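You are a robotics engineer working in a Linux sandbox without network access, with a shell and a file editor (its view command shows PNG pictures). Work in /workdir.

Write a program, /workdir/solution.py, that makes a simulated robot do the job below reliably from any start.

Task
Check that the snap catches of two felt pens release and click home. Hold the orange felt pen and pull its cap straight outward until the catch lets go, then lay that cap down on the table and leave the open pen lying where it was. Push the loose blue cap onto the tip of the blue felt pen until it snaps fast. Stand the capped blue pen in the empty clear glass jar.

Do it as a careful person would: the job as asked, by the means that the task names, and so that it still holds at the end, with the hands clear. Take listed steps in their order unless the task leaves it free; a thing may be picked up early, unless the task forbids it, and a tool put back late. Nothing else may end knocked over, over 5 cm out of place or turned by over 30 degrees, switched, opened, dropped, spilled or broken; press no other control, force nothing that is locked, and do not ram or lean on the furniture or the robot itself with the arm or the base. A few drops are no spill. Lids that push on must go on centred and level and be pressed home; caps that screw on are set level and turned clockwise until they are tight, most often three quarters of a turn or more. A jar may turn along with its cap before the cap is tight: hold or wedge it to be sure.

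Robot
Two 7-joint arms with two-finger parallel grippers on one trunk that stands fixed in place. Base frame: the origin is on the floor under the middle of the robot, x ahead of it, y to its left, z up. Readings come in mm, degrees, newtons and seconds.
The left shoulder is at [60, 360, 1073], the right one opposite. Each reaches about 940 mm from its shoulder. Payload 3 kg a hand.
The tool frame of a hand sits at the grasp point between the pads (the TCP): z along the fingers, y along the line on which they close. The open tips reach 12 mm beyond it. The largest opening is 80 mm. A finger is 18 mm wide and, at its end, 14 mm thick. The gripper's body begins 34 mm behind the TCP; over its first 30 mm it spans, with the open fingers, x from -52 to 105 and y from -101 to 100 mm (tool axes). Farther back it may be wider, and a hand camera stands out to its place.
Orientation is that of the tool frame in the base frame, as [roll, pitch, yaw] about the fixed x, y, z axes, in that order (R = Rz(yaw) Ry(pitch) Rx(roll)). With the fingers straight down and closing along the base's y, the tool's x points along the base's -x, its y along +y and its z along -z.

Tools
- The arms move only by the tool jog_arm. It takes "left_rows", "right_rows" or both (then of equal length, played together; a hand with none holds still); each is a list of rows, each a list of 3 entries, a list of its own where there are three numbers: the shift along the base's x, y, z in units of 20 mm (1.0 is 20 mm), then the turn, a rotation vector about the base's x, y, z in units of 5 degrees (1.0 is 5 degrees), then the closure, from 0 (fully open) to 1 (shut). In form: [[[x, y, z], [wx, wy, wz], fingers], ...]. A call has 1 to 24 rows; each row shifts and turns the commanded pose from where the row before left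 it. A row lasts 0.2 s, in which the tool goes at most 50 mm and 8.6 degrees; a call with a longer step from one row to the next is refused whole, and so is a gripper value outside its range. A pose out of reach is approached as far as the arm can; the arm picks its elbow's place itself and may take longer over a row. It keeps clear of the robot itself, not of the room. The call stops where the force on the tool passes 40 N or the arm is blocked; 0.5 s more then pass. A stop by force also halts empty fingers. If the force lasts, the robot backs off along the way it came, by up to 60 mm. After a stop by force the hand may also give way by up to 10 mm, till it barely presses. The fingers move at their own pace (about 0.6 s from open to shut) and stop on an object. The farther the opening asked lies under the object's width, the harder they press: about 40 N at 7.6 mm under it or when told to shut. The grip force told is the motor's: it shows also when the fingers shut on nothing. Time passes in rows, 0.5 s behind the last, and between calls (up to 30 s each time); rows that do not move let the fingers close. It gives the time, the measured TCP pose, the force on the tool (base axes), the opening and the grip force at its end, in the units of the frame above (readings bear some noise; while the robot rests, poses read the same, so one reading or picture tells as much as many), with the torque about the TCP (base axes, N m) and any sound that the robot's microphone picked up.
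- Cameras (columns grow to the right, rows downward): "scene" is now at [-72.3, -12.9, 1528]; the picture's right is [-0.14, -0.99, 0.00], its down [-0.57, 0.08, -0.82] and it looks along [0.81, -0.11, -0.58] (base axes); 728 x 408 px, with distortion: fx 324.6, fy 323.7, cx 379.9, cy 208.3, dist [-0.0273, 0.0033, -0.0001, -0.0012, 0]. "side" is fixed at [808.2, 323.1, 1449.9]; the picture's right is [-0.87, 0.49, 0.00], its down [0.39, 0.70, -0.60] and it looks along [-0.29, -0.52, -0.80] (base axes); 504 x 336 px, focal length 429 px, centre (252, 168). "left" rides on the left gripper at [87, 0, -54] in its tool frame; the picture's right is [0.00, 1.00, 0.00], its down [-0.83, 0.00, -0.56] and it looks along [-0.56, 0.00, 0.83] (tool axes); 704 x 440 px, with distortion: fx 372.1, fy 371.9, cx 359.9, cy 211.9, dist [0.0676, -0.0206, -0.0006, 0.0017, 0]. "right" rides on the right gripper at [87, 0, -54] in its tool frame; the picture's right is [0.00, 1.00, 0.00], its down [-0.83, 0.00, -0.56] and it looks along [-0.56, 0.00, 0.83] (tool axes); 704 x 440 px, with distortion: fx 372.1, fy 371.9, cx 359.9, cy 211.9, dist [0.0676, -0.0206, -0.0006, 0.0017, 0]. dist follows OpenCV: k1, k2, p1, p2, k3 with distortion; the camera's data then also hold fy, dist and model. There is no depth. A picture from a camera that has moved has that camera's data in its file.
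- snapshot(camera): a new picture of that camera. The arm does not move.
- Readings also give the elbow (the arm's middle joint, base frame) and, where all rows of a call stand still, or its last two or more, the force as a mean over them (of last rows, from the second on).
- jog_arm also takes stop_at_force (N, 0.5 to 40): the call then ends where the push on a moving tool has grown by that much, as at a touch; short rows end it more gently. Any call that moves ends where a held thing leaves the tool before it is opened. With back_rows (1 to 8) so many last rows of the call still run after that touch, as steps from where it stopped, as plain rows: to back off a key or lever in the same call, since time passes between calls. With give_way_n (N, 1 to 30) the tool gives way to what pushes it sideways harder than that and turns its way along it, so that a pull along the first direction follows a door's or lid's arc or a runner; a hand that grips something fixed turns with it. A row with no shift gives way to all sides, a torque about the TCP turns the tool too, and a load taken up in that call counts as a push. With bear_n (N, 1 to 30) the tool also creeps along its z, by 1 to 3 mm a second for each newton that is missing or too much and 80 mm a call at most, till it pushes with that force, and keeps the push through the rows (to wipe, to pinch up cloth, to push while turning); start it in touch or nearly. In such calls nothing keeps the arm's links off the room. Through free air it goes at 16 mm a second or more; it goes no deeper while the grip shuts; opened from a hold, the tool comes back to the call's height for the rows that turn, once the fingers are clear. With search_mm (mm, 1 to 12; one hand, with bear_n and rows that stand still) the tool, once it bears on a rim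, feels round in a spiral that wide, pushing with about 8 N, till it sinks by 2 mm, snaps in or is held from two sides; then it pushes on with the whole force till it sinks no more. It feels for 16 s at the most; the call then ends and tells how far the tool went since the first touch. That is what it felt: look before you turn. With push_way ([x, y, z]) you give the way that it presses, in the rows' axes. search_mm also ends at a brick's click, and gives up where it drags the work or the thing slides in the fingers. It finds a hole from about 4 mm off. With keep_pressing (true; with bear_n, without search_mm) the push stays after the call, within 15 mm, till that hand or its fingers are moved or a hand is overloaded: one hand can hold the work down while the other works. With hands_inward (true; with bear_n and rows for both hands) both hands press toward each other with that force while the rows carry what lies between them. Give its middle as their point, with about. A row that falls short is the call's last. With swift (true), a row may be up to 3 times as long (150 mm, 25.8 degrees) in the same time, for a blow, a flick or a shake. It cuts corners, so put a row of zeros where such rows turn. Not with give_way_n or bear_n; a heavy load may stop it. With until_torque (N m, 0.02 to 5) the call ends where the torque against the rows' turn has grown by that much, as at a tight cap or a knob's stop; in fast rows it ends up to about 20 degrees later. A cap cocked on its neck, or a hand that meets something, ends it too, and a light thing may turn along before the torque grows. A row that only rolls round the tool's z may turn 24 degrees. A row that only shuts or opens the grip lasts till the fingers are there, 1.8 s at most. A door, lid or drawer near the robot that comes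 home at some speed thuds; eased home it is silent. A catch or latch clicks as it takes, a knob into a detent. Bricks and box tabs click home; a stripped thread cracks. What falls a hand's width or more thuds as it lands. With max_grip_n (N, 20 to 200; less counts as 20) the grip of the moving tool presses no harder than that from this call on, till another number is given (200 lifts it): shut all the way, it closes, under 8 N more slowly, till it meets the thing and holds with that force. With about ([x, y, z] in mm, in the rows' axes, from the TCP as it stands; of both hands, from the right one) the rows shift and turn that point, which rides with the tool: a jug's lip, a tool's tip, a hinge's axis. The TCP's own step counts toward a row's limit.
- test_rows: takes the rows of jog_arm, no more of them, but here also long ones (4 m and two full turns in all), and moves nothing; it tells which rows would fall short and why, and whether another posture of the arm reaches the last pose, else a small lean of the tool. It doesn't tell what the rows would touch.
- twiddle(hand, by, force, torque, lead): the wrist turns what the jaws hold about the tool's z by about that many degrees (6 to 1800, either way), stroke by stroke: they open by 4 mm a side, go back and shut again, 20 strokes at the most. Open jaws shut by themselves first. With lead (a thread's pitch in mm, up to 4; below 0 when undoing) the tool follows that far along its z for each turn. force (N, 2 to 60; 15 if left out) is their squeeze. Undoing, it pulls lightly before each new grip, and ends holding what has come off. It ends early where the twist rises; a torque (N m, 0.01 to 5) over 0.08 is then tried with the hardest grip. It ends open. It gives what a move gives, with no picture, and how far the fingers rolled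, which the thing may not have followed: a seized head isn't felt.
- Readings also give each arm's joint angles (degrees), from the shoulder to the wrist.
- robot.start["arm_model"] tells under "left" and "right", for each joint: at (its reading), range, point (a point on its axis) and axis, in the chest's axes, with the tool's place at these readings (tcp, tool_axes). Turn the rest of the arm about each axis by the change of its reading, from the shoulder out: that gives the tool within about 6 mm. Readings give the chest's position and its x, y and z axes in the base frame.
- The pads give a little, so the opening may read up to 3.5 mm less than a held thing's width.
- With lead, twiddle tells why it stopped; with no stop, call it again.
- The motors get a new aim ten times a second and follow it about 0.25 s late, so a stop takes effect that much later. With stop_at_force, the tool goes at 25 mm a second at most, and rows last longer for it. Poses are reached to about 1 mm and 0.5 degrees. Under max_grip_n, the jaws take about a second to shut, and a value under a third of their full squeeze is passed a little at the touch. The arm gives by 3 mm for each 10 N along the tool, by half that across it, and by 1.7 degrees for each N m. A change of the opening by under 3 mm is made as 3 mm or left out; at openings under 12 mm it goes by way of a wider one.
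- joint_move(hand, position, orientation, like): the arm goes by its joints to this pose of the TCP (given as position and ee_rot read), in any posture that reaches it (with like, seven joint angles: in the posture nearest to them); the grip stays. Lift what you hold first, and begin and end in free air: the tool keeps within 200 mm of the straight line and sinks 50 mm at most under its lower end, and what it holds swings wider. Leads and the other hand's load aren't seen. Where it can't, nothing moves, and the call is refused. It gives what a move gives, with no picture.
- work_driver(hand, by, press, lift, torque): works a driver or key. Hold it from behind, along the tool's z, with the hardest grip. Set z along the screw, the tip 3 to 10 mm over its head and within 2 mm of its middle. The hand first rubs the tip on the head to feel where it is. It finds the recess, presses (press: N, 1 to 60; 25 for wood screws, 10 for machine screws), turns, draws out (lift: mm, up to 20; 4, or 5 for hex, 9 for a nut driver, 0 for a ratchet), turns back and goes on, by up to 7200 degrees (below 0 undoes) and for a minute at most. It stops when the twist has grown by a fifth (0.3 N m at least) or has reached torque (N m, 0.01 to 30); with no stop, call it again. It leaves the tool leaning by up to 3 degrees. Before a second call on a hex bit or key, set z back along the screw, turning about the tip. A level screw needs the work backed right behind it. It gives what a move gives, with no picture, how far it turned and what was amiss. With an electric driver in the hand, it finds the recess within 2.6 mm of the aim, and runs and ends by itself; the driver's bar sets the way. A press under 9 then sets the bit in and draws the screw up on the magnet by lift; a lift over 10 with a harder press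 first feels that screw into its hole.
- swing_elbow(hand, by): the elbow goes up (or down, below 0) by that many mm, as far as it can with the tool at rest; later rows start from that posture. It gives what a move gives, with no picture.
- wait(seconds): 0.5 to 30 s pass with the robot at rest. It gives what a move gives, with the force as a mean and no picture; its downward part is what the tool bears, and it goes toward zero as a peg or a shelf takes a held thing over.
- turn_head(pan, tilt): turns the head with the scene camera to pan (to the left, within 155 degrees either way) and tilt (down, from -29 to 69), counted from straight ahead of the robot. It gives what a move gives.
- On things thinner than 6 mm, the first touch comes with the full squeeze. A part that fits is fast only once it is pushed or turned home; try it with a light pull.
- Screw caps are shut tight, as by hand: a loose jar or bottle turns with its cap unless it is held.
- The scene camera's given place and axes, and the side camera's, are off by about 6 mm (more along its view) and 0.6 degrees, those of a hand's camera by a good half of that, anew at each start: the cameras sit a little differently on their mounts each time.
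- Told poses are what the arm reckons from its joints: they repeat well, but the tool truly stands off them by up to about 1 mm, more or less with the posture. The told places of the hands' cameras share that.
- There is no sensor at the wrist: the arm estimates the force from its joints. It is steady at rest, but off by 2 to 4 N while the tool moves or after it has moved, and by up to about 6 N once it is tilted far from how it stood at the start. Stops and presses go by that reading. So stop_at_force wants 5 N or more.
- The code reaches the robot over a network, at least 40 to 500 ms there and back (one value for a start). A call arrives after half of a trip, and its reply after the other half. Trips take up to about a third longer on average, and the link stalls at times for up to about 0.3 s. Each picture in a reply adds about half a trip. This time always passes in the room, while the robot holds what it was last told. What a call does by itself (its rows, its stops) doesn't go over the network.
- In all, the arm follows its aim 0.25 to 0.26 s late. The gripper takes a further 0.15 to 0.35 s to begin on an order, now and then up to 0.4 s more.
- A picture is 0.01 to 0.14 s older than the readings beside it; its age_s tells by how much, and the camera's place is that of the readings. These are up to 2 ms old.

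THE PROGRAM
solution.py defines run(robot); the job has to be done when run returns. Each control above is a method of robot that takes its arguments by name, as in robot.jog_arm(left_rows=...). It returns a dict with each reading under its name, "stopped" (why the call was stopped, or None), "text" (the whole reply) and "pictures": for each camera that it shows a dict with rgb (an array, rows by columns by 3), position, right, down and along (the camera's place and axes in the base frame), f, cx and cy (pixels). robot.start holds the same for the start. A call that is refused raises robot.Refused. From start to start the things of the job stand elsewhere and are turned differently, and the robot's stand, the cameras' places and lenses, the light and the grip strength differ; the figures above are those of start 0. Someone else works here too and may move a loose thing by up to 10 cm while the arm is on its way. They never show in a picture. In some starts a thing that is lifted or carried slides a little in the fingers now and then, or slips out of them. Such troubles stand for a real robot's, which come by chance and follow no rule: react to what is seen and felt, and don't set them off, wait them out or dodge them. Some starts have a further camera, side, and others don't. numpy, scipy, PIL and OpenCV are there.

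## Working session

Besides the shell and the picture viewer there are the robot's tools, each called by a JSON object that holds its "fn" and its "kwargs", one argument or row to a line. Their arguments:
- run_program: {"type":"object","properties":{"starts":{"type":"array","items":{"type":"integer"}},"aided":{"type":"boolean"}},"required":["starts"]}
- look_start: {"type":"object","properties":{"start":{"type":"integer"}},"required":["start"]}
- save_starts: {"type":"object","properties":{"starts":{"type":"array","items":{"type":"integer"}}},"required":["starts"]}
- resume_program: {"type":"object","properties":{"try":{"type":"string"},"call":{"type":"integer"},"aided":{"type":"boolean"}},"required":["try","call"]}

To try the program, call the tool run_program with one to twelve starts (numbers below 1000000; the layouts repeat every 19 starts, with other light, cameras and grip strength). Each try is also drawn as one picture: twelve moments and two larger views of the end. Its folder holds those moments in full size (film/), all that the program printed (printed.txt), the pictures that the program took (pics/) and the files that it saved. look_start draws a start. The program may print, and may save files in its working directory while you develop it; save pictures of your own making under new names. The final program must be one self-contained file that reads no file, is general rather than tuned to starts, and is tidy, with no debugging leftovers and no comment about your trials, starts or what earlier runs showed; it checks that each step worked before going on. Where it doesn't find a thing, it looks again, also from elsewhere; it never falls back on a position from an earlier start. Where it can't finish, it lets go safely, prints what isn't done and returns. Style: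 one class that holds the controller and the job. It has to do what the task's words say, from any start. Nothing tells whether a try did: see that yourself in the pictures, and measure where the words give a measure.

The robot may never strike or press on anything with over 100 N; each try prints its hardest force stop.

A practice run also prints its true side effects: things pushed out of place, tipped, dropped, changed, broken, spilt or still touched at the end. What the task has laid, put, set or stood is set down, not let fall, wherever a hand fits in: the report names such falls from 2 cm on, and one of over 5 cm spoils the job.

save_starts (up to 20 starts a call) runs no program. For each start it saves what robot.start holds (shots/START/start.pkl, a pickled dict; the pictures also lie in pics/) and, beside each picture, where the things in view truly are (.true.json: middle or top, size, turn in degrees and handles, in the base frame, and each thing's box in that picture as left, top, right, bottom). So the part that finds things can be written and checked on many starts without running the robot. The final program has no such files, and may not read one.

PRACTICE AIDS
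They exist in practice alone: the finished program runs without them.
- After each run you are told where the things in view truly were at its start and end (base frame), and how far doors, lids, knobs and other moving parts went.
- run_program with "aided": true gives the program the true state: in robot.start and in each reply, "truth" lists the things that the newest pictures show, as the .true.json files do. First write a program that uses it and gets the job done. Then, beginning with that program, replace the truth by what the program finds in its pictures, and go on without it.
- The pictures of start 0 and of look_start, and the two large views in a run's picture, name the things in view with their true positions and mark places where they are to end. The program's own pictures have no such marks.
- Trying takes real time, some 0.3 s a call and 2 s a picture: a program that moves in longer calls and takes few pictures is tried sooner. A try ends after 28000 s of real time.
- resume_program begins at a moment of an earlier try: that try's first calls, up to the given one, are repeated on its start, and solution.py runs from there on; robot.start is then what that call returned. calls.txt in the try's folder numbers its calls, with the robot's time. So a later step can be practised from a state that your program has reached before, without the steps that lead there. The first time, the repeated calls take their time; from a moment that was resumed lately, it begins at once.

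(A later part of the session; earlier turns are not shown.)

View /workdir/runs/010_start16/film.png

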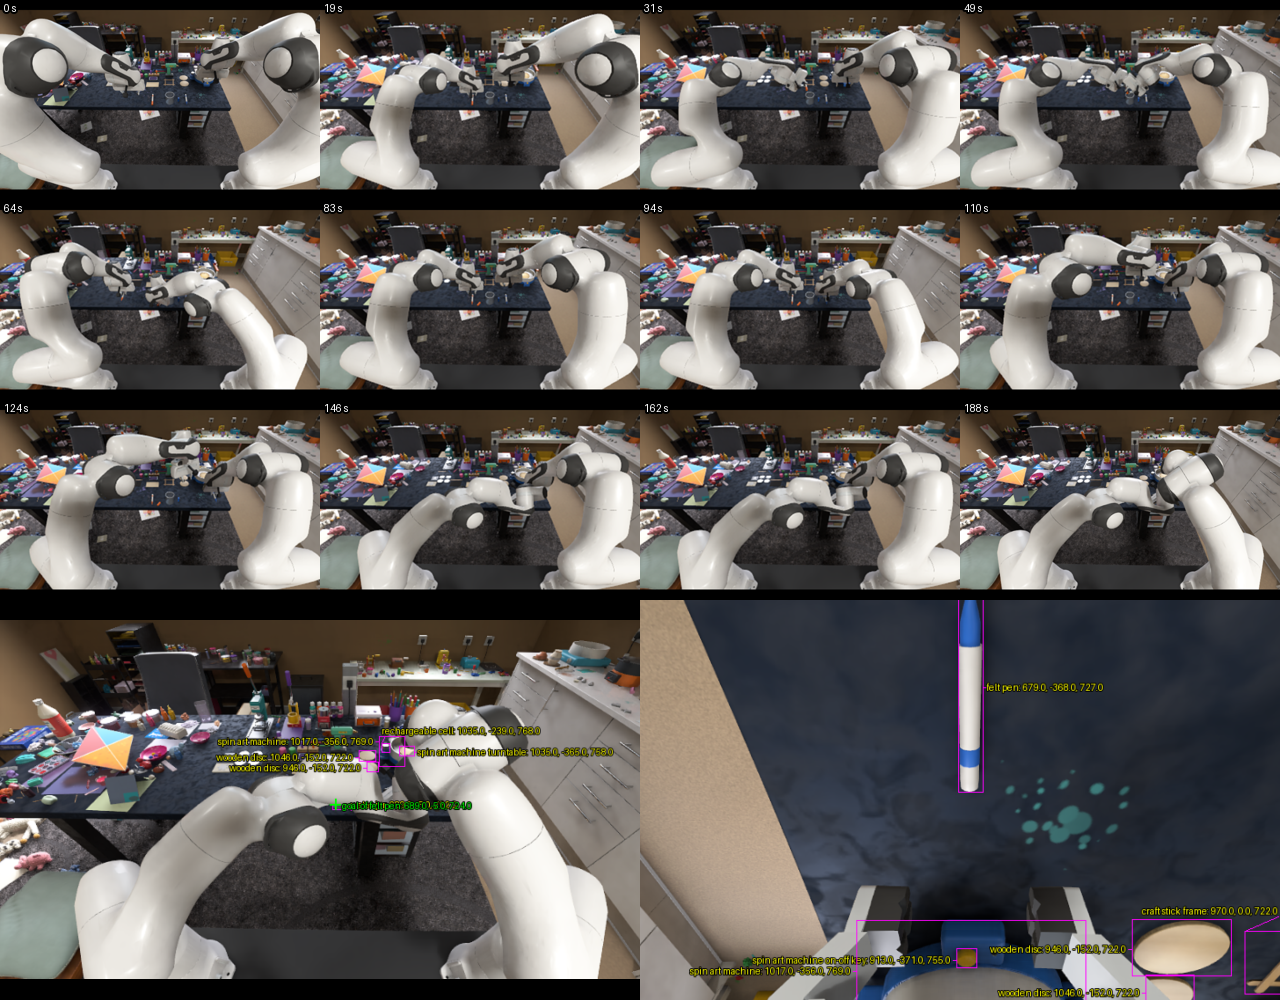

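```bash
cd /workdir && grep -v "   test" runs/010_start13/log.txt | cut -c1-220 | sed -n '36,200p'; grep "   test" runs/010_start13/log.txt | cut -c1-200 | sed -n '1,4p'; grep -c "   test" runs/010_start*/log.txt
```

```text
[  47.8 #50 cpu   11] >> put_down right
Setback: the left hand found no way to a free place.
[  47.8 #56 cpu   13] >> recover
[  47.8 #56 cpu   13] >> unload left
[  47.8 #56 cpu   13] >> put_down left
[  62.2 #58 cpu   14]    travel right to a free place cost 0.0 (min 0.0) [ 647. -230.  808.] z [ 0. -0. -1.] x [-1. -0. -0.] d 516 bend 70 q7 13 q [ 34  35 -21 115  21  34  -1]
[  68.8 #61 cpu   14]    travel left to set the orange pen down cost 2.5 (min 2.5) [616.  59. 779.] z [ 0.18 -0.31 -0.93] x [-0.47  0.81 -0.36] d 503 bend 46 q7 -44 q [  4  41  22 119  -5   6 -35]
[  68.8 #62 cpu   14]    inspect left orange pen sup 0.85 change [-0.7 -0.   0.5 -0.1 -0.2 -0.1] at [627.9  39.  770.5] ax [-0.51  0.86 -0.  ] err [ 0.9 -1.  -0.5] (felt pen tilt 90 own 90.2)
[  70.2 #63 cpu   14] >> lower left
[  72.3 #65 cpu   14]    stopped stopped in row 9 (left hand): the force on the tool changed by as much as was asked; the commanded pose now lies on the row's line, as far along as the tool got heard None
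[  74.8 #65 cpu   14]    let go left [615.6  60.2 734.8] [-0.4, -0.3, 1.2] [611.5  67.3 726.5]
[  77.9 #68 cpu   14]    there True orange pen at [620.3  35.  725.9] ax [-0.49  0.87 -0.  ] err [ 1.3 -2.  -1.1] (felt pen tilt 90 own 90.0) table 718.8
[  77.9 #68 cpu   14] >> unload right
[  77.9 #68 cpu   14] >> put_down right
[  81.2 #70 cpu   15]    travel left to a free place cost 0.0 (min 0.0) [648. 250. 899.] z [ 0.01 -0.01 -1.  ] x [-1.    0.   -0.01] d 510 bend 79 q7 10 q [  9  21   1 117   0  41  11]
[  87.8 #73 cpu   15]    travel right to set the orange cap down cost 2.7 (min 2.7) [601. -40. 780.] z [ 0.34 -0.   -0.94] x [0.94 0.   0.34] d 500 bend 47 q7 -138 q [  32   38   -4  116  -41   12 -111]
[  87.8 #74 cpu   15]    inspect right orange cap sup 0.94 change [-1.3  0.1  1.6 -0.   1.2  0.1] at [606.1 -39.9 769.9] ax [-1.    0.   -0.02] err [-0.9 -0.9  0.9] (felt pen lid tilt 90 own 91.0)
[  89.1 #75 cpu   15] >> lower right
[  91.0 #77 cpu   15]    stopped stopped in row 8 (right hand): the force on the tool changed by as much as was asked; the commanded pose now lies on the row's line, as far along as the tool got heard None
[  93.4 #77 cpu   15]    let go right [601.7 -39.4 739.7] [0.3, 0.3, 0.6] [627.2 -39.5 728.4]
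[  96.2 #80 cpu   15]    there True orange cap at [606.8 -37.7 727.5] ax [-1.  0. -0.] err [-1.2 -0.7 -0.5] (felt pen lid tilt 90 own 90.0) table 718.9
[  96.2 #80 cpu   15] >> survey
[ 102.0 #82 cpu   15]    travel right to a free place cost 0.0 (min 0.0) [ 570. -121.  969.] z [-0.    0.01 -1.  ] x [-1.  0.  0.] d 486 bend 88 q7 25 q [ 44  10 -19 122   5  48  22]
[ 104.2 #85 cpu   15]    travel left to a free place cost 0.0 (min 0.0) [553. 117. 975.] z [ 0. -0. -1.] x [-1. -0. -0.] d 474 bend 89 q7 26 q [ 19   7   7 125  -1  48  27]
[ 104.2 #86 cpu   15]    detect jar 1.0 at [700.4  44.1 765.5] ax [-0. -0.  1.] err [-4.6  2.1  3. ]
[ 104.2 #86 cpu   16]    detect orange pen 1.0 at [619.7  37.8 727.4] ax [-0.49  0.87 -0.  ] err [0.7 0.8 0.4] (felt pen tilt 90 own 90.0)
[ 104.2 #86 cpu   16]    detect blue pen 1.0 at [ 666.  -149.5  724.4] ax [-1.  0.  0.] err [-0.   0.5 -2.6] (felt pen tilt 90 own 90.0)
[ 104.2 #86 cpu   17]    detect orange cap 1.0 at [608.  -35.6 727.9] ax [ 1. -0. -0.] err [ 0.   1.4 -0.1] (felt pen lid tilt 90 own 90.0)
[ 104.2 #86 cpu   17]    detect blue cap 1.0 at [650.9 -79.4 737.8] ax [-0. -0.  1.] err [ 0.9  0.6 -1.2] (felt pen lid tilt 0 own 0.0)
[ 104.2 #86 cpu   18] >> pick left orange cap
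[ 109.3 #88 cpu   18]    travel right to a free place cost 0.0 (min 0.0) [ 647. -325.  899.] z [ 0. -0. -1.] x [-1.   -0.01  0.  ] d 502 bend 80 q7 3 q [ 28  22 -25 119  14  42  -6]
[ 111.8 #90 cpu   18]    travel left to the orange cap cost 4.1 (min 4.1) [604. -36. 834.] z [ 0.    0.01 -1.  ] x [-1.  0.  0.] d 587 bend 73 q7 36 q [30 40  7 98 -7 44 41]
[ 111.8 #91 cpu   18]    there True orange cap at [608.6 -36.1 727. ] ax [-1. -0.  0.] err [ 0.6  0.9 -1. ] (felt pen lid tilt 90 own 90.0) table 718.9
[ 113.8 #93 cpu   18]    travel left to the orange cap cost 4.1 (min 4.1) [610. -36. 779.] z [ 0.   -0.01 -1.  ] x [-1. -0.  0.] d 595 bend 68 q7 36 q [30 46  7 95 -8 39 40]
[ 113.8 #94 cpu   18]    there True orange cap at [608.7 -36.5 727.3] ax [-1. -0.  0.] err [ 0.7  0.5 -0.7] (felt pen lid tilt 90 own 90.0) table 718.9
[ 118.8 #97 cpu   18]    seized left 14.8 37.7 off [-0.2  0.1 -1.   0.3 -0.1 -0. ]
[ 120.3 #99 cpu   19]    inspect left orange cap sup 0.83 change [-0.9  0.  -1.7 -0.  -0.1  0.1] at [609.  -36.2 773.4] ax [-1.  0.  0.] err [ 1.  -0.2 -0.6] (felt pen lid tilt 90 own 89.8)
[ 120.3 #99 cpu   19] >> put_down left
[ 124.8 #101 cpu   19]    travel left to set the orange cap down cost 2.1 (min 2.1) [668. 208. 776.] z [ 0.01  0.   -1.  ] x [-0.87 -0.5  -0.01] d 545 bend 67 q7 44 q [ 15  39  -1 109   1  32  43]
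[ 124.8 #102 cpu   19]    inspect left orange cap sup 0.89 change [ 0.2 -0.1  0.1 -0.   0.4  0. ] at [667.5 207.4 771.3] ax [-0.87 -0.5  -0.  ] err [0.5 0.4 0.3] (felt pen lid tilt 90 own 90.0)
[ 126.1 #103 cpu   19] >> lower left
[ 128.0 #105 cpu   19]    stopped stopped in row 9 (left hand): the force on the tool changed by as much as was asked; the commanded pose now lies on the row's line, as far along as the tool got heard None
[ 130.6 #105 cpu   19]    let go left [666.8 207.1 732.8] [0.2, -1.3, 1.0] [683.9 217.  727.7]
[ 133.2 #108 cpu   19]    there True orange cap at [667.  205.9 727.1] ax [-0.87 -0.5  -0.  ] err [ 1.   0.9 -0.9] (felt pen lid tilt 90 own 90.0) table 718.9
[ 133.2 #108 cpu   20] >> pick left orange pen
[ 137.5 #110 cpu   20]    travel left to the orange pen cost 9.3 (min 9.3) [591.  88. 830.] z [ 0.17 -0.3  -0.94] x [-0.46  0.82 -0.34] d 461 bend 52 q7 -45 q [ -9  32  32 127 -15  10 -29]
[ 137.5 #111 cpu   20]    there True orange pen at [620.3  35.3 725.3] ax [-0.49  0.87  0.  ] err [ 1.3 -1.7 -1.7] (felt pen tilt 90 own 90.0) table 718.9
[ 139.6 #113 cpu   21]    travel left to the orange pen cost 8.6 (min 8.6) [602.  69. 777.] z [ 0.17 -0.29 -0.94] x [-0.46  0.82 -0.34] d 489 bend 47 q7 -44 q [  0  41  24 121 -17   6 -27]
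[ 139.6 #114 cpu   21]    there True orange pen at [620.1  35.4 726.2] ax [-0.49  0.87 -0.  ] err [ 1.1 -1.6 -0.8] (felt pen tilt 90 own 90.0) table 718.3
[ 145.0 #117 cpu   21]    seized left 12.5 38.3 off [-0.7  0.7  0.3  0.  -0.2 -0.1]
[ 146.5 #119 cpu   21]    inspect left orange pen sup 0.83 change [-1.2 -0.   0.3 -0.  -0.1 -0.1] at [620.7  35.5 770.8] ax [-0.5   0.87 -0.  ] err [ 0.7 -1.5 -0.2] (felt pen tilt 90 own 90.0)
[ 146.5 #119 cpu   21] >> put_down left
[ 152.0 #121 cpu   21]    travel left to set the orange pen down cost 2.2 (min 2.2) [643. 146. 780.] z [ 0.34  0.02 -0.94] x [-0.94 -0.05 -0.34] d 490 bend 45 q7 33 q [ 28  37 -10 120 -27   5  51]
[ 152.0 #122 cpu   21]    inspect left orange pen sup 0.60 change [-2.   0.1  0.1 -0.   0.6 -0. ] at [668.6 147.  771.2] ax [-1.   -0.06  0.01] err [3.6 1.  0.2] (felt pen tilt 90 own 89.5)
[ 153.4 #123 cpu   21] >> lower left
[ 155.2 #125 cpu   21]    stopped stopped in row 9 (left hand): the force on the tool changed by as much as was asked; the commanded pose now lies on the row's line, as far along as the tool got heard None
[ 157.8 #125 cpu   21]    let go left [641.2 144.8 735.4] [-0.5, -0.5, 0.4] [635.7 144.6 727.1]
[ 161.0 #128 cpu   21]    there True orange pen at [665.9 146.6 725.8] ax [-1.   -0.06  0.  ] err [ 2.9  0.6 -1.2] (felt pen tilt 90 own 90.0) table 719.2
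[ 161.0 #128 cpu   21] >> push_cap_on
[ 161.0 #128 cpu   22] >> pick right blue pen
[ 163.7 #130 cpu   22]    travel right to the blue pen cost 1.8 (min 1.8) [ 689. -150.  833.] z [-0. -0. -1.] x [-1. -0.  0.] d 576 bend 73 q7 18 q [ 34  39 -18 100  16  43   9]
[ 163.7 #131 cpu   22]    there True blue pen at [ 666.4 -150.   726.2] ax [-1.    0.01 -0.  ] err [ 0.4 -0.  -0.8] (felt pen tilt 90 own 90.0) table 718.8
[ 165.5 #133 cpu   22]    travel right to the blue pen cost 1.8 (min 1.8) [ 689. -150.  777.] z [ 0. -0. -1.] x [-1.    0.02 -0.  ] d 582 bend 68 q7 19 q [ 34  46 -17  99  19  38   8]
[ 165.5 #134 cpu   22]    there True blue pen at [ 666.7 -150.1  726.4] ax [-1.  0. -0.] err [ 0.7 -0.1 -0.6] (felt pen tilt 90 own 90.0) table 719.2
[ 170.5 #137 cpu   22]    seized right 12.2 38.6 off [-0.4  0.4 -0.7  0.   0.3  0.3]
[ 172.0 #139 cpu   22]    inspect right blue pen sup 0.71 change [-1.6  0.1  0.6  0.  -0.8  0.1] at [ 666.9 -149.5  770.9] ax [-1.    0.   -0.01] err [ 0.9 -0.5 -1.1] (felt pen tilt 90 own 90.5)
[ 172.0 #139 cpu   22] >> pick left blue cap
[ 174.7 #141 cpu   22]    travel right to a free place cost 0.0 (min 0.0) [ 648. -370.  809.] z [-0.01  0.   -1.  ] x [-1.   -0.    0.01] d 505 bend 70 q7 -1 q [ 19  33 -20 118  19  33 -14]
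[ 178.4 #143 cpu   22]    travel left to the blue cap cost 3.2 (min 3.2) [642. -46. 844.] z [ 0.08 -0.33 -0.94] x [-0.24  0.91 -0.34] d 574 bend 57 q7 -51 q [ -2  48  38 100 -26  28 -30]
[ 178.4 #144 cpu   23]    there True blue cap at [651.  -80.9 738.4] ax [-0.  0.  1.] err [ 1.  -0.9 -0.6] (felt pen lid tilt 0 own 0.0) table 719.4
[ 180.2 #146 cpu   23]    travel left to the blue cap cost 2.7 (min 2.7) [647. -65. 791.] z [ 0.09 -0.33 -0.94] x [-0.24  0.91 -0.34] d 596 bend 52 q7 -51 q [  4  56  34  94 -28  25 -29]
[ 180.2 #147 cpu   23]    there True blue cap at [650.8 -81.1 738.9] ax [-0.  0.  1.] err [ 0.8 -1.1 -0.1] (felt pen lid tilt 0 own 0.0) table 719.4
[ 185.2 #150 cpu   23]    seized left 16.0 37.9 off [ 0.  -0.1 -0.2 -0.1 -0.1 -0.2]
[ 186.7 #152 cpu   23]    inspect left blue cap sup 0.83 change [-1.5  0.3  0.6 -0.1 -0.2  0. ] at [651.1 -82.6 783.3] ax [0. 0. 1.] err [ 1.1 -2.6 -1.7] (felt pen lid tilt 0 own 0.5)
[ 186.7 #152 cpu   23] >> meet right
[ 191.4 #154 cpu   23]    travel left to a free place cost 0.0 (min 0.0) [648. 266. 810.] z [ 0.01  0.01 -1.  ] x [-1.    0.01 -0.01] d 510 bend 70 q7 9 q [ -7  33  16 117 -16  33  20]
[ 194.4 #156 cpu   23]    travel right to meet the other cost 2.8 (min 2.8) [672. -52. 818.] z [-0.36  0.72 -0.59] x [-0.44  0.43  0.79] d 630 bend 87 q7 51 q [15 53  0 81 56 73 36]
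[ 198.7 #158 cpu   23]    travel left to the blue pen cost 1.3 (min 1.3) [607.  19. 926.] z [ 0.28 -0.71 -0.64] x [ 0.52  0.68 -0.52] d 454 bend 42 q7 -121 q [-37  55  60 122 -62   0 -55]
[ 198.7 #159 cpu   23]    inspect right blue pen sup 0.89 change [-0.1  0.2  0.1 -0.  -0.5  0.2] at [659.6 -39.  831. ] ax [-0.44  0.45  0.78] err [ 0.6 -1.  -1. ] (felt pen tilt 38 own 39.1)
[ 198.7 #160 cpu   24]    inspect left blue cap sup 0.94 change [ 0.5  0.  -0.3 -0.   1.9  0. ] at [610.1  11.9 918. ] ax [-0.46  0.41  0.79] err [-0.9 -3.1 -0. ] (felt pen lid tilt 38 own 37.7)
[ 198.7 #160 cpu   24]    sight left [0.5 0.1 1.1 0.6 0.1 0.3] at [660.1 -38.6 831.9] ax [-0.44  0.44  0.78] err [ 1.1 -0.6 -1.1] (felt pen tilt 38 own 38.5)
[ 201.0 #162 cpu   24]    inspect left blue cap sup 0.94 change [ 0.6 -0.  -0.4 -0.   1.5 -0. ] at [618.4   2.2 905.6] ax [-0.46  0.41  0.79] err [-0.6 -2.8  0.6] (felt pen lid tilt 39 own 37.7)
[ 201.0 #162 cpu   24]    sight left [-0.   0.   2.3  0.7  0.1  0.3] at [660.1 -37.8 832.4] ax [-0.45  0.44  0.78] err [1.1 0.2 0.4] (felt pen tilt 38 own 38.6)
[ 207.0 #165 cpu   24]    shift 4.0 [-2.1, -1.2, 4.6] [0.4, -0.3, -0.8]
[ 208.3 #166 cpu   24]    shift 4.0 [-4.6, -0.7, 6.4] [3.3, -2.4, -5.3]
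[ 209.6 #167 cpu   24]    shift 4.0 [-7.3, 1.2, 10.3] [5.9, -4.4, -8.1]
[ 210.9 #168 cpu   24]    shift 4.0 [-9.7, 2.7, 13.6] [8.8, -5.9, -11.3]
[ 210.9 #169 cpu   24]    stopped None heard snap
[ 212.0 #169 cpu   24]    shift 2.6 [-11.9, 4.1, 15.0] [10.0, -7.5, -12.8]
[ 213.4 #170 cpu   24]    shift 10.7 [-3.4, -0.4, 5.2] [1.8, -1.0, -3.2]
[ 214.3 #171 cpu   24]    shift 2.4 [-0.5, -1.5, 1.3] [-0.1, -0.6, -0.2]
[ 214.3 #171 cpu   24]    let go right [671.  -51.9 817.4] [-0.1, -0.6, -0.2] 
[ 217.5 #173 cpu   24] >> stand_in_jar
[ 217.5 #174 cpu   24]    inspect left blue pen sup 0.90 change [-0.4 -0.1  0.3 -0.1 -2.2  0.1] at [658.4 -42.  832.3] ax [-0.43  0.47  0.77] err [-0.6 -2.   0.3] (felt pen tilt 40 own 39.6)
[ 220.9 #176 cpu   24]    travel right to a free place cost 0.0 (min 0.0) [ 648. -245.  899.] z [ 0.01  0.   -1.  ] x [-1.    0.   -0.01] d 511 bend 79 q7 11 q [ 29  22 -18 117  10  42   4]
[ 223.5 #178 cpu   24]    travel left to set the blue pen down cost 0.2 (min 0.2) [705.  45. 959.] z [-0.13 -0.33 -0.93] x [ 0.32  0.88 -0.36] d 632 bend 84 q7 -93 q [-24  62  69  82 -38  67 -68]
[ 223.5 #179 cpu   25]    inspect left blue pen sup 0.97 change [ 0.  -0.  -0.  -0.1 -0.   0. ] at [703.9  42.9 897.8] ax [ 0. -0.  1.] err [-0.1 -1.1 -0.2] (felt pen tilt 1 own 0.4)
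[ 223.5 #179 cpu   25]    there True jar at [706.   41.2 763.5] ax [-0. -0.  1.] err [ 1.  -0.8  1. ] table 719.4
[ 225.3 #181 cpu   25]    inspect left blue pen sup 0.97 change [ 0. -0. -0. -0.  0.  0.] at [706.1  40.8 883.8] ax [ 0. -0.  1.] err [ 0.1 -2.2 -0.2] (felt pen tilt 1 own 0.4)
[ 225.3 #181 cpu   25]    there True jar at [706.3  43.  765.2] ax [-0. -0.  1.] err [1.3 1.  2.7] table 719.4
[ 227.9 #183 cpu   25]    inspect left blue pen sup 0.97 change [ 0.  0. -0.  0. -0. -0.] at [706.7  42.9 850.4] ax [-0.  0.  1.] err [-0.3 -2.1 -0.6] (felt pen tilt 1 own 0.4)
[ 227.9 #183 cpu   25]    there True jar at [706.6  44.  765.4] ax [-0. -0.  1.] err [1.6 2.  2.9] table 719.4
[ 230.7 #185 cpu   25]    inspect left blue pen sup 0.83 change [-0.   0.   0.  -0.  -0.1  0. ] at [706.7  43.5 809.9] ax [0. 0. 1.] err [-0.3 -1.5 -1.1] (felt pen tilt 1 own 0.4)
[ 230.7 #185 cpu   25]    there True jar at [706.4  44.3 764.6] ax [-0.  0.  1.] err [1.4 2.3 2.1] table 719.4
[ 232.5 #186 cpu   25] >> lower left
[ 233.3 #188 cpu   25]    stopped stopped in row 13 (left hand): the force on the tool changed by as much as was asked; the commanded pose now lies on the row's line, as far along as the tool got heard None
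[ 236.6 #188 cpu   25]    let go left [707.2  45.6 848.9] [-1.0, -1.7, 1.3] [706.6  43.9 819.1]
[ 239.6 #190 cpu   25] >> check_result
[ 239.6 #190 cpu   25] >> survey
[ 243.3 #192 cpu   25]    travel left to a free place cost 0.0 (min 0.0) [546. 120. 974.] z [ 0.01 -0.   -1.  ] x [-1.   -0.   -0.01] d 466 bend 89 q7 26 q [-37  13  65 126 -16  49  38]
[ 245.5 #195 cpu   25]    travel right to a free place cost 0.0 (min 0.0) [ 548. -139.  978.] z [ 0.01  0.   -1.  ] x [-1.   -0.   -0.01] d 460 bend 89 q7 24 q [ 40   5 -15 128   2  48  23]
[ 245.5 #196 cpu   26]    detect orange pen 1.0 at [663.2 148.1 725.9] ax [-1.   -0.05  0.  ] err [ 0.2  2.1 -1.1] (felt pen tilt 90 own 90.0)
[ 245.5 #196 cpu   26]    in jar True at [699.2  43.6 789.2] ax [0.17 0.06 0.98] err [-6.8 -1.4  1.2] (felt pen tilt 0 own 10.1)
The job is done.
[  47.8 #39 cpu    7]    test ['left_rows'] left hand would fall short: row 1 (row 1: joint 2, 5 at its end (1 is at the shoulder); short by 160.0 mm and 135.0 degrees; another posture of the arm reac
[  47.8 #40 cpu    7]    test ['left_rows'] left hand would fall short: row 1, 2 (row 1: joint 5 at its end (1 is at the shoulder); short by 166.0 mm and 142.0 degrees; another posture of the arm reac
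[  47.8 #41 cpu    8]    test ['left_rows'] left hand would fall short: row 1 (row 1: joint 5 at its end (1 is at the shoulder); short by 167.0 mm and 143.0 degrees; another posture of the arm reaches
[  47.8 #42 cpu    8]    test ['left_rows'] left hand would fall short: row 2 (row 2: joint 5 at its end (1 is at the shoulder); short by 169.0 mm and 144.0 degrees; another posture of the arm reaches
runs/010_start1/log.txt:0
runs/010_start10/log.txt:0
runs/010_start12/log.txt:6
runs/010_start13/log.txt:18
runs/010_start14/log.txt:0
runs/010_start15/log.txt:0
runs/010_start16/log.txt:107
runs/010_start17/log.txt:0
runs/010_start18/log.txt:0
runs/010_start4/log.txt:0
runs/010_start8/log.txt:0
runs/010_start9/log.txt:0
```

```bash
cd /workdir && grep -v "   test" runs/010_start13/log.txt | cut -c1-220 | sed -n '18,35p'; grep "   test" runs/010_start13/log.txt | cut -c1-200 | sed -n '1,6p'; echo; grep -n -B7 -A9 "Setback" runs/010_start12/log.txt | cut -c1-200 | grep -v "   test"
```

```text
[  21.6 #22 cpu    5] >> meet left
[  24.7 #24 cpu    6]    travel right to a free place cost 0.0 (min 0.0) [ 648. -317.  899.] z [-0.  0. -1.] x [-1. -0.  0.] d 502 bend 79 q7 4 q [  3  20   2 119  -1  41   4]
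[  29.8 #26 cpu    6]    travel left to meet the other cost 11.0 (min 11.0) [627. -19. 858.] z [-0.09 -0.92 -0.39] x [-0.45 -0.31  0.84] d 546 bend 68 q7 45 q [-11  50  40 104  64  42  21]
[  35.8 #29 cpu    6]    travel right to the orange pen cost 7.0 (min 7.0) [604. -85. 910.] z [ 0.14  0.93 -0.35] x [ 0.36 -0.37 -0.85] d 448 bend 63 q7 -132 q [ -55   73   75  130   16   10 -130]
[  35.8 #30 cpu    6]    inspect left orange pen sup 0.82 change [ 0.1 -0.1  0.   0.   0.1  0.1] at [633.1 -26.9 836.1] ax [-0.39  0.03  0.92] err [ 0.1  0.1 -0.9] (felt pen tilt 23 own 22.8)
[  35.8 #31 cpu    6]    sight right [-1.2 -1.2  1.5  0.2  0.6  0.1] at [631.5 -28.  837.5] ax [-0.38  0.03  0.93] err [-1.5 -0.   0.5] (felt pen tilt 23 own 22.2)
[  37.9 #33 cpu    7]    sight right [-0.8 -2.   0.6  0.5  0.6  0.2] at [632.2 -29.  837. ] ax [-0.38  0.02  0.93] err [-0.8 -2.  -0. ] (felt pen tilt 23 own 22.2)
[  42.8 #36 cpu    7]    seized right 14.8 38.2 off [-0.1 -0.6 -0.3 -0.4 -0.  -0.2]
[  42.8 #37 cpu    7]    stopped None heard pop
[  46.7 #37 cpu    7]    shift 40.0 [0.3, -0.2, 1.1] [-1.5, 0.0, 0.6]
[  47.8 #38 cpu    7] >> put_down right
Setback: the left hand found no way to a free place.
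[  47.8 #44 cpu    9] >> recover
[  47.8 #44 cpu    9] >> survey
[  47.8 #44 cpu    9] >> put_down right
Setback: the left hand found no way to a free place.
[  47.8 #50 cpu   11] >> recover
[  47.8 #50 cpu   11] >> survey
[  47.8 #39 cpu    7]    test ['left_rows'] left hand would fall short: row 1 (row 1: joint 2, 5 at its end (1 is at the shoulder); short by 160.0 mm and 135.0 degrees; another posture of the arm reac
[  47.8 #40 cpu    7]    test ['left_rows'] left hand would fall short: row 1, 2 (row 1: joint 5 at its end (1 is at the shoulder); short by 166.0 mm and 142.0 degrees; another posture of the arm reac
[  47.8 #41 cpu    8]    test ['left_rows'] left hand would fall short: row 1 (row 1: joint 5 at its end (1 is at the shoulder); short by 167.0 mm and 143.0 degrees; another posture of the arm reaches
[  47.8 #42 cpu    8]    test ['left_rows'] left hand would fall short: row 2 (row 2: joint 5 at its end (1 is at the shoulder); short by 169.0 mm and 144.0 degrees; another posture of the arm reaches
[  47.8 #43 cpu    8]    test ['left_rows'] left hand would fall short: row 1 (row 1: joint 2, 5 at its end (1 is at the shoulder); short by 158.0 mm and 133.0 degrees; another posture of the arm reac
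[  47.8 #44 cpu    8]    test ['left_rows'] left hand would fall short: row 1, 2 (row 1: joint 2, 5 at its end (1 is at the shoulder); short by 164.0 mm and 140.0 degrees; another posture of the arm r

56-[  78.7 #78 cpu    8]    there True blue cap at [ 652.4 -133.3  739. ] ax [0. 0. 1.] err [ 2.4 -3.3 -0. ] (felt pen lid tilt 0 own 0.0) table 718.7
57-[  80.2 #80 cpu    8]    travel left to the blue cap cost 5.0 (min 5.0) [ 636. -115.  789.] z [ 0.35 -0.35 -0.87] x [-0.61  0.61 -0.5 ] d 587 bend 33 q7 -10 q [ 28  52  10  96 -25   3  12]
58-[  80.2 #81 cpu    9]    there True blue cap at [ 651.  -132.   739.6] ax [0. 0. 1.] err [ 1.  -2.   0.6] (felt pen lid tilt 0 own 0.0) table 718.7
59-[  84.8 #84 cpu    9]    seized left 16.0 42.1 off [ 0.2  0.8  0.  -0.  -0.1 -0. ]
60-[  86.2 #86 cpu    9]    inspect left blue cap sup 0.60 change [ 0.4  0.1  2.4  0.  -0.9 -0. ] at [ 651.5 -132.3  781.4] ax [-0.01  0.01  1.  ] err [ 0.5 -1.3 19.4] (felt pen lid tilt 0 own 1.1)
61-[  86.2 #86 cpu    9] >> meet right
62-[  86.2 #88 cpu    9]    stopped stopped in row 8 (left hand): the held thing left the tool; the commanded pose is now the measured one heard None
63:Setback: the blue cap slipped out of the left hand.
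64-[  89.2 #88 cpu    9] >> recover
65-[  89.2 #88 cpu    9]    let go left [649.6 130.9 803. ] [1.6, -1.1, 1.0] 
66-[  91.8 #90 cpu    9] >> survey
67-[  93.5 #92 cpu    9]    travel left to a free place cost 0.0 (min 0.0) [556. 130. 986.] z [ 0. -0. -1.] x [-1. -0. -0.] d 474 bend 90 q7 25 q [  6   6  19 125  -3  49  27]
68-[  93.5 #93 cpu    9]    detect jar 0.88 at [760.8 -84.1 766.4] ax [-0.  0.  1.] err [-1.2 -0.1  3.9]
69-[  93.5 #93 cpu   10]    detect blue cap 1.0 at [576.   28.3 727.3] ax [-0.94  0.33  0.  ] err [-5.   1.3 -0.7] (felt pen lid tilt 91 own 90.0)
70-[  96.6 #95 cpu   10]    travel left to a free place cost 1.0 (min 1.0) [ 606.  -57. 1007.] z [-0.  0. -1.] x [-1.    0.01  0.  ] d 616 bend 89 q7 37 q [ 20  29  21  89 -12  64  44]
71-[  96.6 #96 cpu   10]    detect blue cap 1.0 at [583.2  26.4 727.3] ax [-0.95  0.31  0.  ] err [ 2.2 -0.6 -0.7] (felt pen lid tilt 91 own 90.0)
72-[  96.6 #96 cpu   10] >> push_cap_on
73-[  96.6 #96 cpu   10] >> pick left blue cap
74-[  99.9 #98 cpu   10]    travel left to the blue cap cost 7.0 (min 7.0) [622.  13. 832.] z [-0.33  0.11 -0.94] x [-0.89  0.29  0.35] d 648 bend 94 q7 12 q [ 16  50  20  78 -11  74  19]
75-[  99.9 #99 cpu   10]    there True blue cap at [582.1  25.9 728.7] ax [ 0.95 -0.32  0.  ] err [ 1.1 -1.1  0.7] (felt pen lid tilt 91 own 90.0) table 718.7
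76-[ 101.5 #101 cpu   11]    travel left to the blue cap cost 6.8 (min 6.8) [603.  20. 780.] z [-0.32  0.11 -0.94] x [-0.89  0.3   0.34] d 630 bend 90 q7 11 q [ 14  52  21  84 -14  66  20]
77-[ 101.5 #102 cpu   11]    there True blue cap at [582.1  26.1 728.3] ax [ 0.95 -0.31  0.  ] err [ 1.1 -0.9  0.3] (felt pen lid tilt 91 own 90.0) table 718.7
78:Setback: the blue cap lies the other way round.
79-[ 101.5 #102 cpu   11] >> recover
80-[ 101.5 #102 cpu   11]    let go left [603.7  19.2 780.7] [0.9, -1.6, 1.0] 
81-[ 103.0 #103 cpu   11] >> survey
82-[ 105.5 #105 cpu   11]    travel left to a free place cost 0.0 (min 0.0) [547. 119. 973.] z [-0. -0. -1.] x [-1. -0.  0.] d 468 bend 89 q7 26 q [  4   7  22 126  -4  48  29]
83-[ 105.5 #106 cpu   11]    detect jar 0.87 at [760.4 -84.5 766. ] ax [-0.  0.  1.] err [-1.6 -0.5  3.5]
84-[ 105.5 #106 cpu   11]    detect blue cap 1.0 at [582.7  25.9 728. ] ax [ 0.96 -0.29  0.  ] err [ 1.7 -1.1 -0. ] (felt pen lid tilt 91 own 90.0)
85-[ 107.9 #108 cpu   11]    travel left to a free place cost 1.2 (min 1.2) [590. -67. 997.] z [-0.  0. -1.] x [-1. -0.  0.] d 608 bend 88 q7 39 q [ 19  29  24  91 -13  62  47]
86-[ 107.9 #109 cpu   12]    detect blue cap 1.0 at [583.2  26.4 727.5] ax [ 0.96 -0.28 -0.  ] err [ 2.2 -0.6 -0.5] (felt pen lid tilt 91 own 90.0)
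87-[ 107.9 #109 cpu   12] >> push_cap_on
--
119-[ 162.2 #151 cpu   14]    travel left to set the blue pen down cost 6.2 (min 3.6) [748. -74. 961.] z [ 0.6  -0.72 -0.36] x [-0.23  0.28 -0.93] d 596 bend 17 q7 -94 q [ -21   86   74   79 -127    8
120-[ 162.2 #152 cpu   14]    inspect left blue pen sup 0.78 change [ 0.1 -0.  -0.  -0.  -0.1  0. ] at [754.7 -82.  903.9] ax [-0.  0.  1.] err [ 1.7 -3.   0.9] (felt pen tilt 3 own 0.5)
121-[ 163.8 #154 cpu   15]    inspect left blue pen sup 0.78 change [ 0.1  0.  -0.1  0.   0.1 -0. ] at [756.9 -81.7 889. ] ax [ 0. -0.  1.] err [ 1.9 -2.7  0. ] (felt pen tilt 3 own 0.5)
122-[ 166.2 #156 cpu   15]    inspect left blue pen sup 0.78 change [-0.2  0.   0.2 -0.  -0.2  0. ] at [756.9 -82.1 854.4] ax [0. 0. 1.] err [ 1.9 -3.1  0.4] (felt pen tilt 3 own 0.4)
123-[ 168.9 #158 cpu   15]    inspect left blue pen sup 0.76 change [ 0.5 -0.  -0.4  0.   0.4 -0.1] at [756.3 -80.9 813.3] ax [ 0.01 -0.    1.  ] err [ 1.3 -2.9  0.3] (felt pen tilt 3 own 0.7)
124-[ 168.9 #158 cpu   15]    there False jar at [757.  -82.1 768.8] ax [-0.  0.  1.] err [-5.   1.9  6.3] table 718.7
125:Setback: the jar is not where it was.
126-[ 171.9 #159 cpu   15] >> recover
127-[ 171.9 #159 cpu   15]    let go right [ 648.9 -362.5  898.2] [-0.8, -0.7, 0.7] 
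128-[ 173.3 #160 cpu   15] >> survey
129-[ 176.4 #162 cpu   15]    travel left to a free place cost 0.0 (min 0.0) [649. 289. 809.] z [-0.  0. -1.] x [-1. -0.  0.] d 508 bend 70 q7 7 q [-50  56  60 112 -64  54  45]
130-[ 180.6 #165 cpu   15]    travel right to a free place cost 0.0 (min 0.0) [ 571. -122.  989.] z [-0. -0. -1.] x [-1.  0.  0.] d 492 bend 90 q7 25 q [ 16   8   9 121  -2  51  26]
131-[ 180.6 #166 cpu   15]    detect jar 1.0 at [758.6 -85.6 765.5] ax [-0.  0.  1.] err [-3.4 -1.6  3. ]
132-[ 180.6 #166 cpu   15] >> stand_in_jar
133-[ 180.6 #167 cpu   16]    inspect left blue pen sup 1.00 change [ 0.2 -0.  -0.   0.   0.9 -0. ] at [599.9 288.9 779.3] ax [ 0.94 -0.    0.35] err [ 1.9 -1.1 -1.7] (felt pen tilt 72 own 69.8)
134-[ 183.5 #169 cpu   16]    travel right to a free place cost 0.0 (min 0.0) [ 649. -365.  898.] z [ 0.  0. -1.] x [-1. -0. -0.] d 501 bend 79 q7 -1 q [  0  20   0 119   1  41  -1]
135-[ 187.8 #171 cpu   16]    travel left to set the blue pen down cost 4.0 (min 4.0) [754. -75. 960.] z [ 0.32 -0.88 -0.34] x [-0.12  0.32 -0.94] d 613 bend 40 q7 -96 q [-17  72  68  89  22   5 -93]
136-[ 187.8 #172 cpu   16]    inspect left blue pen sup 0.78 change [-0.2  0.1  0.1 -0.  -0.6  0.1] at [757.1 -85.5 903.5] ax [-0.    0.01  1.  ] err [ 1.1 -3.5  0.5] (felt pen tilt 2 own 0.9)
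137-[ 189.6 #174 cpu   16]    inspect left blue pen sup 0.81 change [-0.2  0.   0.1 -0.  -0.1  0. ] at [756.7 -86.  887.2] ax [-0. -0.  1.] err [ 1.7 -4.   0.2] (felt pen tilt 3 own 0.5)
138-[ 191.9 #176 cpu   16]    inspect left blue pen sup 0.81 change [ 0.2 -0.  -0.2  0.   0.2 -0. ] at [756.4 -85.2 853.2] ax [-0. -0.  1.] err [ 1.4 -3.2  0.2] (felt pen tilt 3 own 0.4)
139-[ 194.7 #178 cpu   16]    inspect left blue pen sup 0.84 change [-0.2  0.   0.2 -0.  -0.2  0. ] at [756.7 -85.9 812.2] ax [-0.  0.  1.] err [ 1.7 -3.9  0.2] (felt pen tilt 3 own 0.5)
140-[ 194.7 #178 cpu   16]    there False jar at [756.4 -85.8 767.6] ax [-0.  0.  1.] err [-5.6 -1.8  5.1] table 718.7
141:Setback: the jar is not where it was.
142-[ 197.7 #179 cpu   16] >> recover
143-[ 197.7 #179 cpu   16]    let go right [ 648.8 -365.4  898.3] [-2.1, -0.8, 1.6] 
144-[ 199.1 #180 cpu   16] >> survey
145-[ 202.2 #182 cpu   17]    travel left to a free place cost 0.0 (min 0.0) [648. 290. 810.] z [-0. -0. -1.] x [-1.  0.  0.] d 508 bend 70 q7 7 q [ 22  32 -15 117  15  33  -3]
146-[ 204.3 #184 cpu   17]    travel right to a free place cost 0.0 (min 0.0) [ 559. -121.  976.] z [-0. -0. -1.] x [-1.  0.  0.] d 478 bend 89 q7 26 q [ 16   8  10 124  -2  49  27]
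147-[ 204.3 #185 cpu   17]    detect jar 1.0 at [761.9 -85.9 762.8] ax [-0.  0.  1.] err [-0.1 -1.9  0.3]
148-[ 204.3 #185 cpu   17] >> stand_in_jar
149-[ 204.3 #186 cpu   17]    inspect left blue pen sup 1.00 change [ 0.7 -0.  -0.4  0.   1.3 -0.1] at [598.5 289.6 780.7] ax [ 0.94 -0.    0.33] err [ 2.5 -0.4 -2.3] (felt pen tilt 73 own 70.7)
150-[ 207.3 #188 cpu   17]    travel right to a free place cost 0.0 (min 0.0) [ 650. -365.  898.] z [-0.  0. -1.] x [-1. -0.  0.] d 503 bend 80 q7 -1 q [ -1  20   0 118   0  41  -1]
151-[ 211.6 #190 cpu   17]    travel left to set the blue pen down cost 4.2 (min 4.2) [756. -77. 957.] z [ 0.32 -0.89 -0.33] x [-0.12  0.31 -0.94] d 616 bend 40 q7 -98 q [   3   51   36   81   82   24
152-[ 211.6 #191 cpu   17]    inspect left blue pen sup 0.81 change [-0.4  0.   0.2 -0.  -0.6  0.1] at [760.7 -86.8 900.2] ax [-0.    0.01  1.  ] err [ 1.7 -3.8  1.2] (felt pen tilt 2 own 0.7)
153-[ 213.3 #193 cpu   18]    inspect left blue pen sup 0.78 change [ 0.1 -0.  -0.1  0.   0.2 -0. ] at [759.8 -86.2 883.3] ax [-0. -0.  1.] err [ 1.8 -3.2  0.3] (felt pen tilt 3 own 0.5)
154-[ 215.7 #195 cpu   18]    inspect left blue pen sup 0.81 change [ 0.1 -0.  -0.1 -0.   0.2  0. ] at [758.9 -85.3 849.8] ax [ 0.01 -0.    1.  ] err [ 0.9 -3.3  0.8] (felt pen tilt 3 own 0.6)
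155-[ 218.5 #197 cpu   18]    inspect left blue pen sup 0.81 change [-0.2  0.   0.2 -0.  -0.1  0. ] at [760.1 -85.9 809.3] ax [-0.  0.  1.] err [ 2.1 -3.9  0.3] (felt pen tilt 3 own 0.5)
156-[ 218.5 #197 cpu   18]    there False jar at [759.9 -85.9 764.3] ax [-0.  0.  1.] err [-2.1 -1.9  1.8] table 718.7
157:Setback: the jar is not where it was.
158-[ 221.4 #198 cpu   18] >> recover
159-[ 221.4 #198 cpu   18]    let go right [ 649.6 -365.3  898.2] [-1.8, 0.0, 1.6] 
160-[ 222.8 #199 cpu   18] >> unload left
161-[ 222.8 #199 cpu   18] >> put_down left
162-[ 227.1 #201 cpu   18]    travel left to set the blue pen down cost 1.4 (min 1.4) [616. -19. 783.] z [ 0.34  0.   -0.94] x [0.94 0.01 0.34] d 544 bend 50 q7 -134 q [  51   44  -17  109   -6   14 -
163-[ 227.1 #202 cpu   18]    inspect left blue pen sup 1.00 change [ 0.6 -0.  -0.6  0.   0.8 -0. ] at [671.7 -19.7 773. ] ax [-1.   -0.01 -0.01] err [-1.3 -0.7 -3. ] (felt pen tilt 93 own 90.8)
164-[ 228.3 #203 cpu   18] >> lower left
165-[ 230.3 #205 cpu   18]    stopped stopped in row 8 (left hand): the force on the tool changed by as much as was asked; the commanded pose now lies on the row's line, as far along as the tool got h
166-[ 232.5 #205 cpu   18]    let go left [615.7 -20.8 738.2] [3.0, -0.5, 1.3] [640.8 -20.9 727.9]
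```

```bash
cd /workdir && sed -n '167,260p' runs/010_start12/log.txt | cut -c1-170 | grep -v "   test" | grep -v travel; echo; grep -n -B5 -A8 "Setback" runs/010_start9/log.txt | cut -c1-190 | grep -v "   test"
```

```text
[ 235.1 #208 cpu   18]    there True blue pen at [673.6 -21.3 729.4] ax [-1.  0.  0.] err [-0.4 -1.3  2.4] (felt pen tilt 89 own 90.0) table 718.7
[ 235.1 #208 cpu   18] >> survey
[ 243.0 #214 cpu   19]    detect jar 0.92 at [758.5 -82.3 768.1] ax [-0.  0.  1.] err [-3.5  1.7  5.6]
[ 243.0 #214 cpu   19]    in jar False at [673.6 -21.3 729.4] ax [-1.  0.  0.] err [-0.4 -1.3  2.4] (felt pen tilt 89 own 90.0)
[ 243.0 #214 cpu   20]    detect blue pen 0.98 at [675.5 -22.  728.9] ax [-1. -0. -0.] err [ 1.5 -2.   1.9] (felt pen tilt 89 own 90.0)
[ 243.0 #214 cpu   20] >> stand_in_jar
[ 243.0 #214 cpu   20] >> pick right blue pen
[ 251.5 #219 cpu   20]    there True blue pen at [672.7 -20.4 727.9] ax [-1. -0.  0.] err [-1.3 -0.4  0.9] (felt pen tilt 89 own 90.0) table 721.7
[ 252.9 #222 cpu   20]    there True blue pen at [672.9 -20.7 727.1] ax [-1. -0.  0.] err [-1.1 -0.7  0.1] (felt pen tilt 89 own 90.0) table 720.2
[ 257.6 #225 cpu   20]    seized right 12.2 41.6 off [-0.8 -0.  -0.6 -0.1  0.3  0. ]
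[ 259.0 #227 cpu   20]    inspect right blue pen sup 0.76 change [ 0.7 -0.1 -1.2  0.  -2.3 -0.1] at [672.2 -22.1 772.5] ax [-1.   -0.01  0.05] err [-1.8 -0.1  0.5] (felt 
[ 259.0 #227 cpu   20] >> hand_over blue pen end
[ 259.0 #227 cpu   21] >> meet right
[ 267.8 #232 cpu   21]    inspect right blue pen sup 0.90 change [ 5.4  0.2 -2.1 -0.  -4.  -0. ] at [642.7 -42.  821.4] ax [0.28 0.36 0.89] err [-2.3 -5.   1.4] (felt pen
[ 267.8 #233 cpu   22]    sight left [ 1.9 -2.3 -3.1 -1.3  1.5 -0.2] at [643.8 -44.9 818.8] ax [0.3  0.38 0.88] err [-1.2 -7.9 -1.2] (felt pen tilt 32 own 28.9)
[ 269.7 #235 cpu   22]    sight left [ 2.5 -2.  -1.4 -1.3  1.5 -0.2] at [644.4 -43.3 819.8] ax [0.3  0.38 0.88] err [-0.6 -6.3 -0.2] (felt pen tilt 32 own 28.8)
[ 274.5 #238 cpu   22]    seized left 15.2 41.7 off [-0.5 -0.   0.7  0.   0.   0.2]
[ 274.5 #238 cpu   22]    let go right [630.6 -58.5 800.7] [0.3, -2.9, 1.0] [633.9 -49.5 772.4]
[ 277.1 #241 cpu   22]    inspect left blue pen sup 0.79 change [ 3.3  0.2 -1.6 -0.3 -1.8  0.1] at [645.1 -41.3 819.7] ax [0.3  0.41 0.86] err [ 0.1 -4.3 -0.3] (felt pen 
[ 283.8 #246 cpu   22]    inspect left blue pen sup 0.95 change [ 0.1  0.  -0.  -0.2 -0.   0.1] at [760.7 -84.9 897. ] ax [-0. -0.  1.] err [ 1.7 -3.9 -1. ] (felt pen til
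[ 283.8 #246 cpu   22]    there True jar at [763.  -86.3 763.8] ax [-0.  0.  1.] err [ 1.  -2.3  1.3] table 719.4
[ 285.4 #248 cpu   23]    inspect left blue pen sup 0.96 change [-0.   0.   0.  -0.1  0.   0. ] at [763.2 -86.1 884. ] ax [-0. -0.  1.] err [ 2.2 -3.1 -2. ] (felt pen til
[ 285.4 #248 cpu   23]    there True jar at [761.7 -84.7 766.2] ax [-0.  0.  1.] err [-0.3 -0.7  3.7] table 719.4
[ 287.9 #250 cpu   23]    inspect left blue pen sup 0.95 change [ 0.1  0.1 -0.1 -0.  -0.1  0. ] at [761.4 -85.2 852.2] ax [-0.    0.01  1.  ] err [ 2.4 -3.2 -0.8] (felt p
[ 287.9 #250 cpu   23]    there True jar at [760.6 -83.9 766.7] ax [-0.  0.  1.] err [-1.4  0.1  4.2] table 719.4
[ 291.4 #252 cpu   23]    inspect left blue pen sup 0.76 change [-0.1  0.1  0.1 -0.1 -0.1  0. ] at [760.3 -83.8 811.4] ax [ 0. -0.  1.] err [ 2.3 -3.8 -1.6] (felt pen til
[ 291.4 #252 cpu   23]    there True jar at [760.2 -83.3 766. ] ax [-0.  0.  1.] err [-1.8  0.7  3.5] table 719.4
[ 293.0 #253 cpu   23] >> lower left
[ 293.8 #255 cpu   23]    stopped stopped in row 16 (left hand): the force on the tool changed by as much as was asked; the commanded pose now lies on the row's line, as 
[ 297.6 #255 cpu   23]    let go left [762.5 -86.5 847.5] [1.2, 0.4, 1.1] [759.8 -83.5 818. ]
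[ 300.5 #257 cpu   23] >> check_result
[ 300.5 #257 cpu   23] >> survey
[ 305.4 #263 cpu   24]    detect orange pen 1.0 at [670.2 125.3 728. ] ax [-1.    0.07 -0.  ] err [ 2.2 -1.7  1. ] (felt pen tilt 90 own 90.0)
[ 305.4 #263 cpu   24]    in jar True at [763.4 -85.3 788.6] ax [-0.03  0.01  1.  ] err [ 5.4 -4.3  0.6] (felt pen tilt 0 own 1.8)
The job is done.

31-[  51.5 #43 cpu    7]    inspect right orange cap sup 0.94 change [ 0.2  0.1 -0.4  0.   0.7  0.1] at [667.4  10.  771.1] ax [-0.87 -0.5   0.01] err [2.4 1.  1.1] (felt pen lid tilt 90 own
32-[  52.9 #44 cpu    7] >> lower right
33-[  54.8 #46 cpu    7]    stopped stopped in row 6 (right hand): the force on the tool changed by as much as was asked; the commanded pose now lies on the row's line, as far along as the t
34-[  56.8 #46 cpu    7]    let go right [667.9   9.2 734.7] [0.0, -0.9, 1.3] [684.2  18.7 728.5]
35-[  59.6 #49 cpu    7]    there False orange cap at [666.8   8.6 724.5] ax [-0.87 -0.5   0.  ] err [ 6.8 -8.4 -3.5] (felt pen lid tilt 90 own 90.0) table 717.0
36:Setback: the orange cap is not where it was.
37-[  59.6 #49 cpu    7] >> recover
38-[  59.6 #49 cpu    7]    let go right [667.9   9.5 795.1] [0.3, -0.1, 0.5] 
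39-[  61.3 #50 cpu    7] >> survey
40-[  63.5 #52 cpu    7]    travel right to a free place cost 0.0 (min 0.0) [ 564. -122.  968.] z [-0.  0. -1.] x [-1.  0.  0.] d 481 bend 88 q7 25 q [ 30   9  -5 123   1  48  24]
41-[  63.5 #53 cpu    8]    detect jar 0.75 at [791.9  47.4 760.7] ax [-0. -0.  1.] err [ 3.9  2.4 -1.8]
42-[  63.5 #53 cpu    8]    detect blue pen 0.99 at [ 668.9 -151.4  725.3] ax [-1.  0. -0.] err [ 2.9 -1.4 -1.7] (felt pen tilt 90 own 90.0)
43-[  63.5 #53 cpu    8]    detect orange cap 1.0 at [661.2  16.7 727.2] ax [0.88 0.47 0.  ] err [ 1.2 -0.3 -0.8] (felt pen lid tilt 90 own 90.0)
44-[  63.5 #53 cpu    8]    detect blue cap 1.0 at [653.4 -80.2 736.6] ax [-0. -0.  1.] err [ 3.4 -0.2 -2.4] (felt pen lid tilt 0 own 0.0)
--
66-[ 102.1 #84 cpu   11]    inspect left orange cap sup 0.94 change [-0.1 -0.1  0.2  0.   0.  -0. ] at [667.6  89.  768.8] ax [ 0.87  0.5  -0.  ] err [-2.4  1.  -3.2] (felt pen lid tilt 91 o
67-[ 103.6 #85 cpu   11] >> lower left
68-[ 105.5 #87 cpu   11]    stopped stopped in row 11 (left hand): the force on the tool changed by as much as was asked; the commanded pose now lies on the row's line, as far along as the t
69-[ 108.4 #87 cpu   11]    let go left [665.2  87.4 731.2] [-0.6, 0.2, 0.6] [649.3  78.3 724.5]
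70-[ 111.2 #90 cpu   12]    there False orange cap at [666.8  88.6 725.2] ax [0.87 0.5  0.  ] err [-2.2  1.6 -2.8] (felt pen lid tilt 90 own 90.0) table 717.7
71:Setback: the orange cap is not where it was.
72-[ 111.2 #90 cpu   12] >> recover
73-[ 111.2 #90 cpu   12]    let go left [665.1  88.1 791. ] [-0.2, 0.9, -1.6] 
74-[ 112.9 #91 cpu   12]    let go right [ 643.4 -263.7  897.8] [0.6, 0.1, -0.1] 
75-[ 114.4 #92 cpu   12] >> survey
76-[ 119.1 #94 cpu   12]    travel left to a free place cost 0.0 (min 0.0) [566. 144. 963.] z [ 0. -0. -1.] x [-1. -0. -0.] d 471 bend 87 q7 23 q [  8   8  15 126  -3  46  25]
77-[ 122.1 #97 cpu   12]    travel right to a free place cost 0.0 (min 0.0) [ 558. -120.  987.] z [ 0. -0. -1.] x [-1. -0. -0.] d 480 bend 90 q7 26 q [ 26   6   0 124   0  50  26]
78-[ 122.1 #98 cpu   12]    detect jar 0.81 at [792.1  47.1 760.9] ax [-0. -0.  1.] err [ 4.1  2.1 -1.6]
79-[ 122.1 #98 cpu   13]    detect blue pen 1.0 at [ 660.9 -150.   723.1] ax [-1.  0.  0.] err [-5.1  0.  -3.9] (felt pen tilt 90 own 90.0)
```

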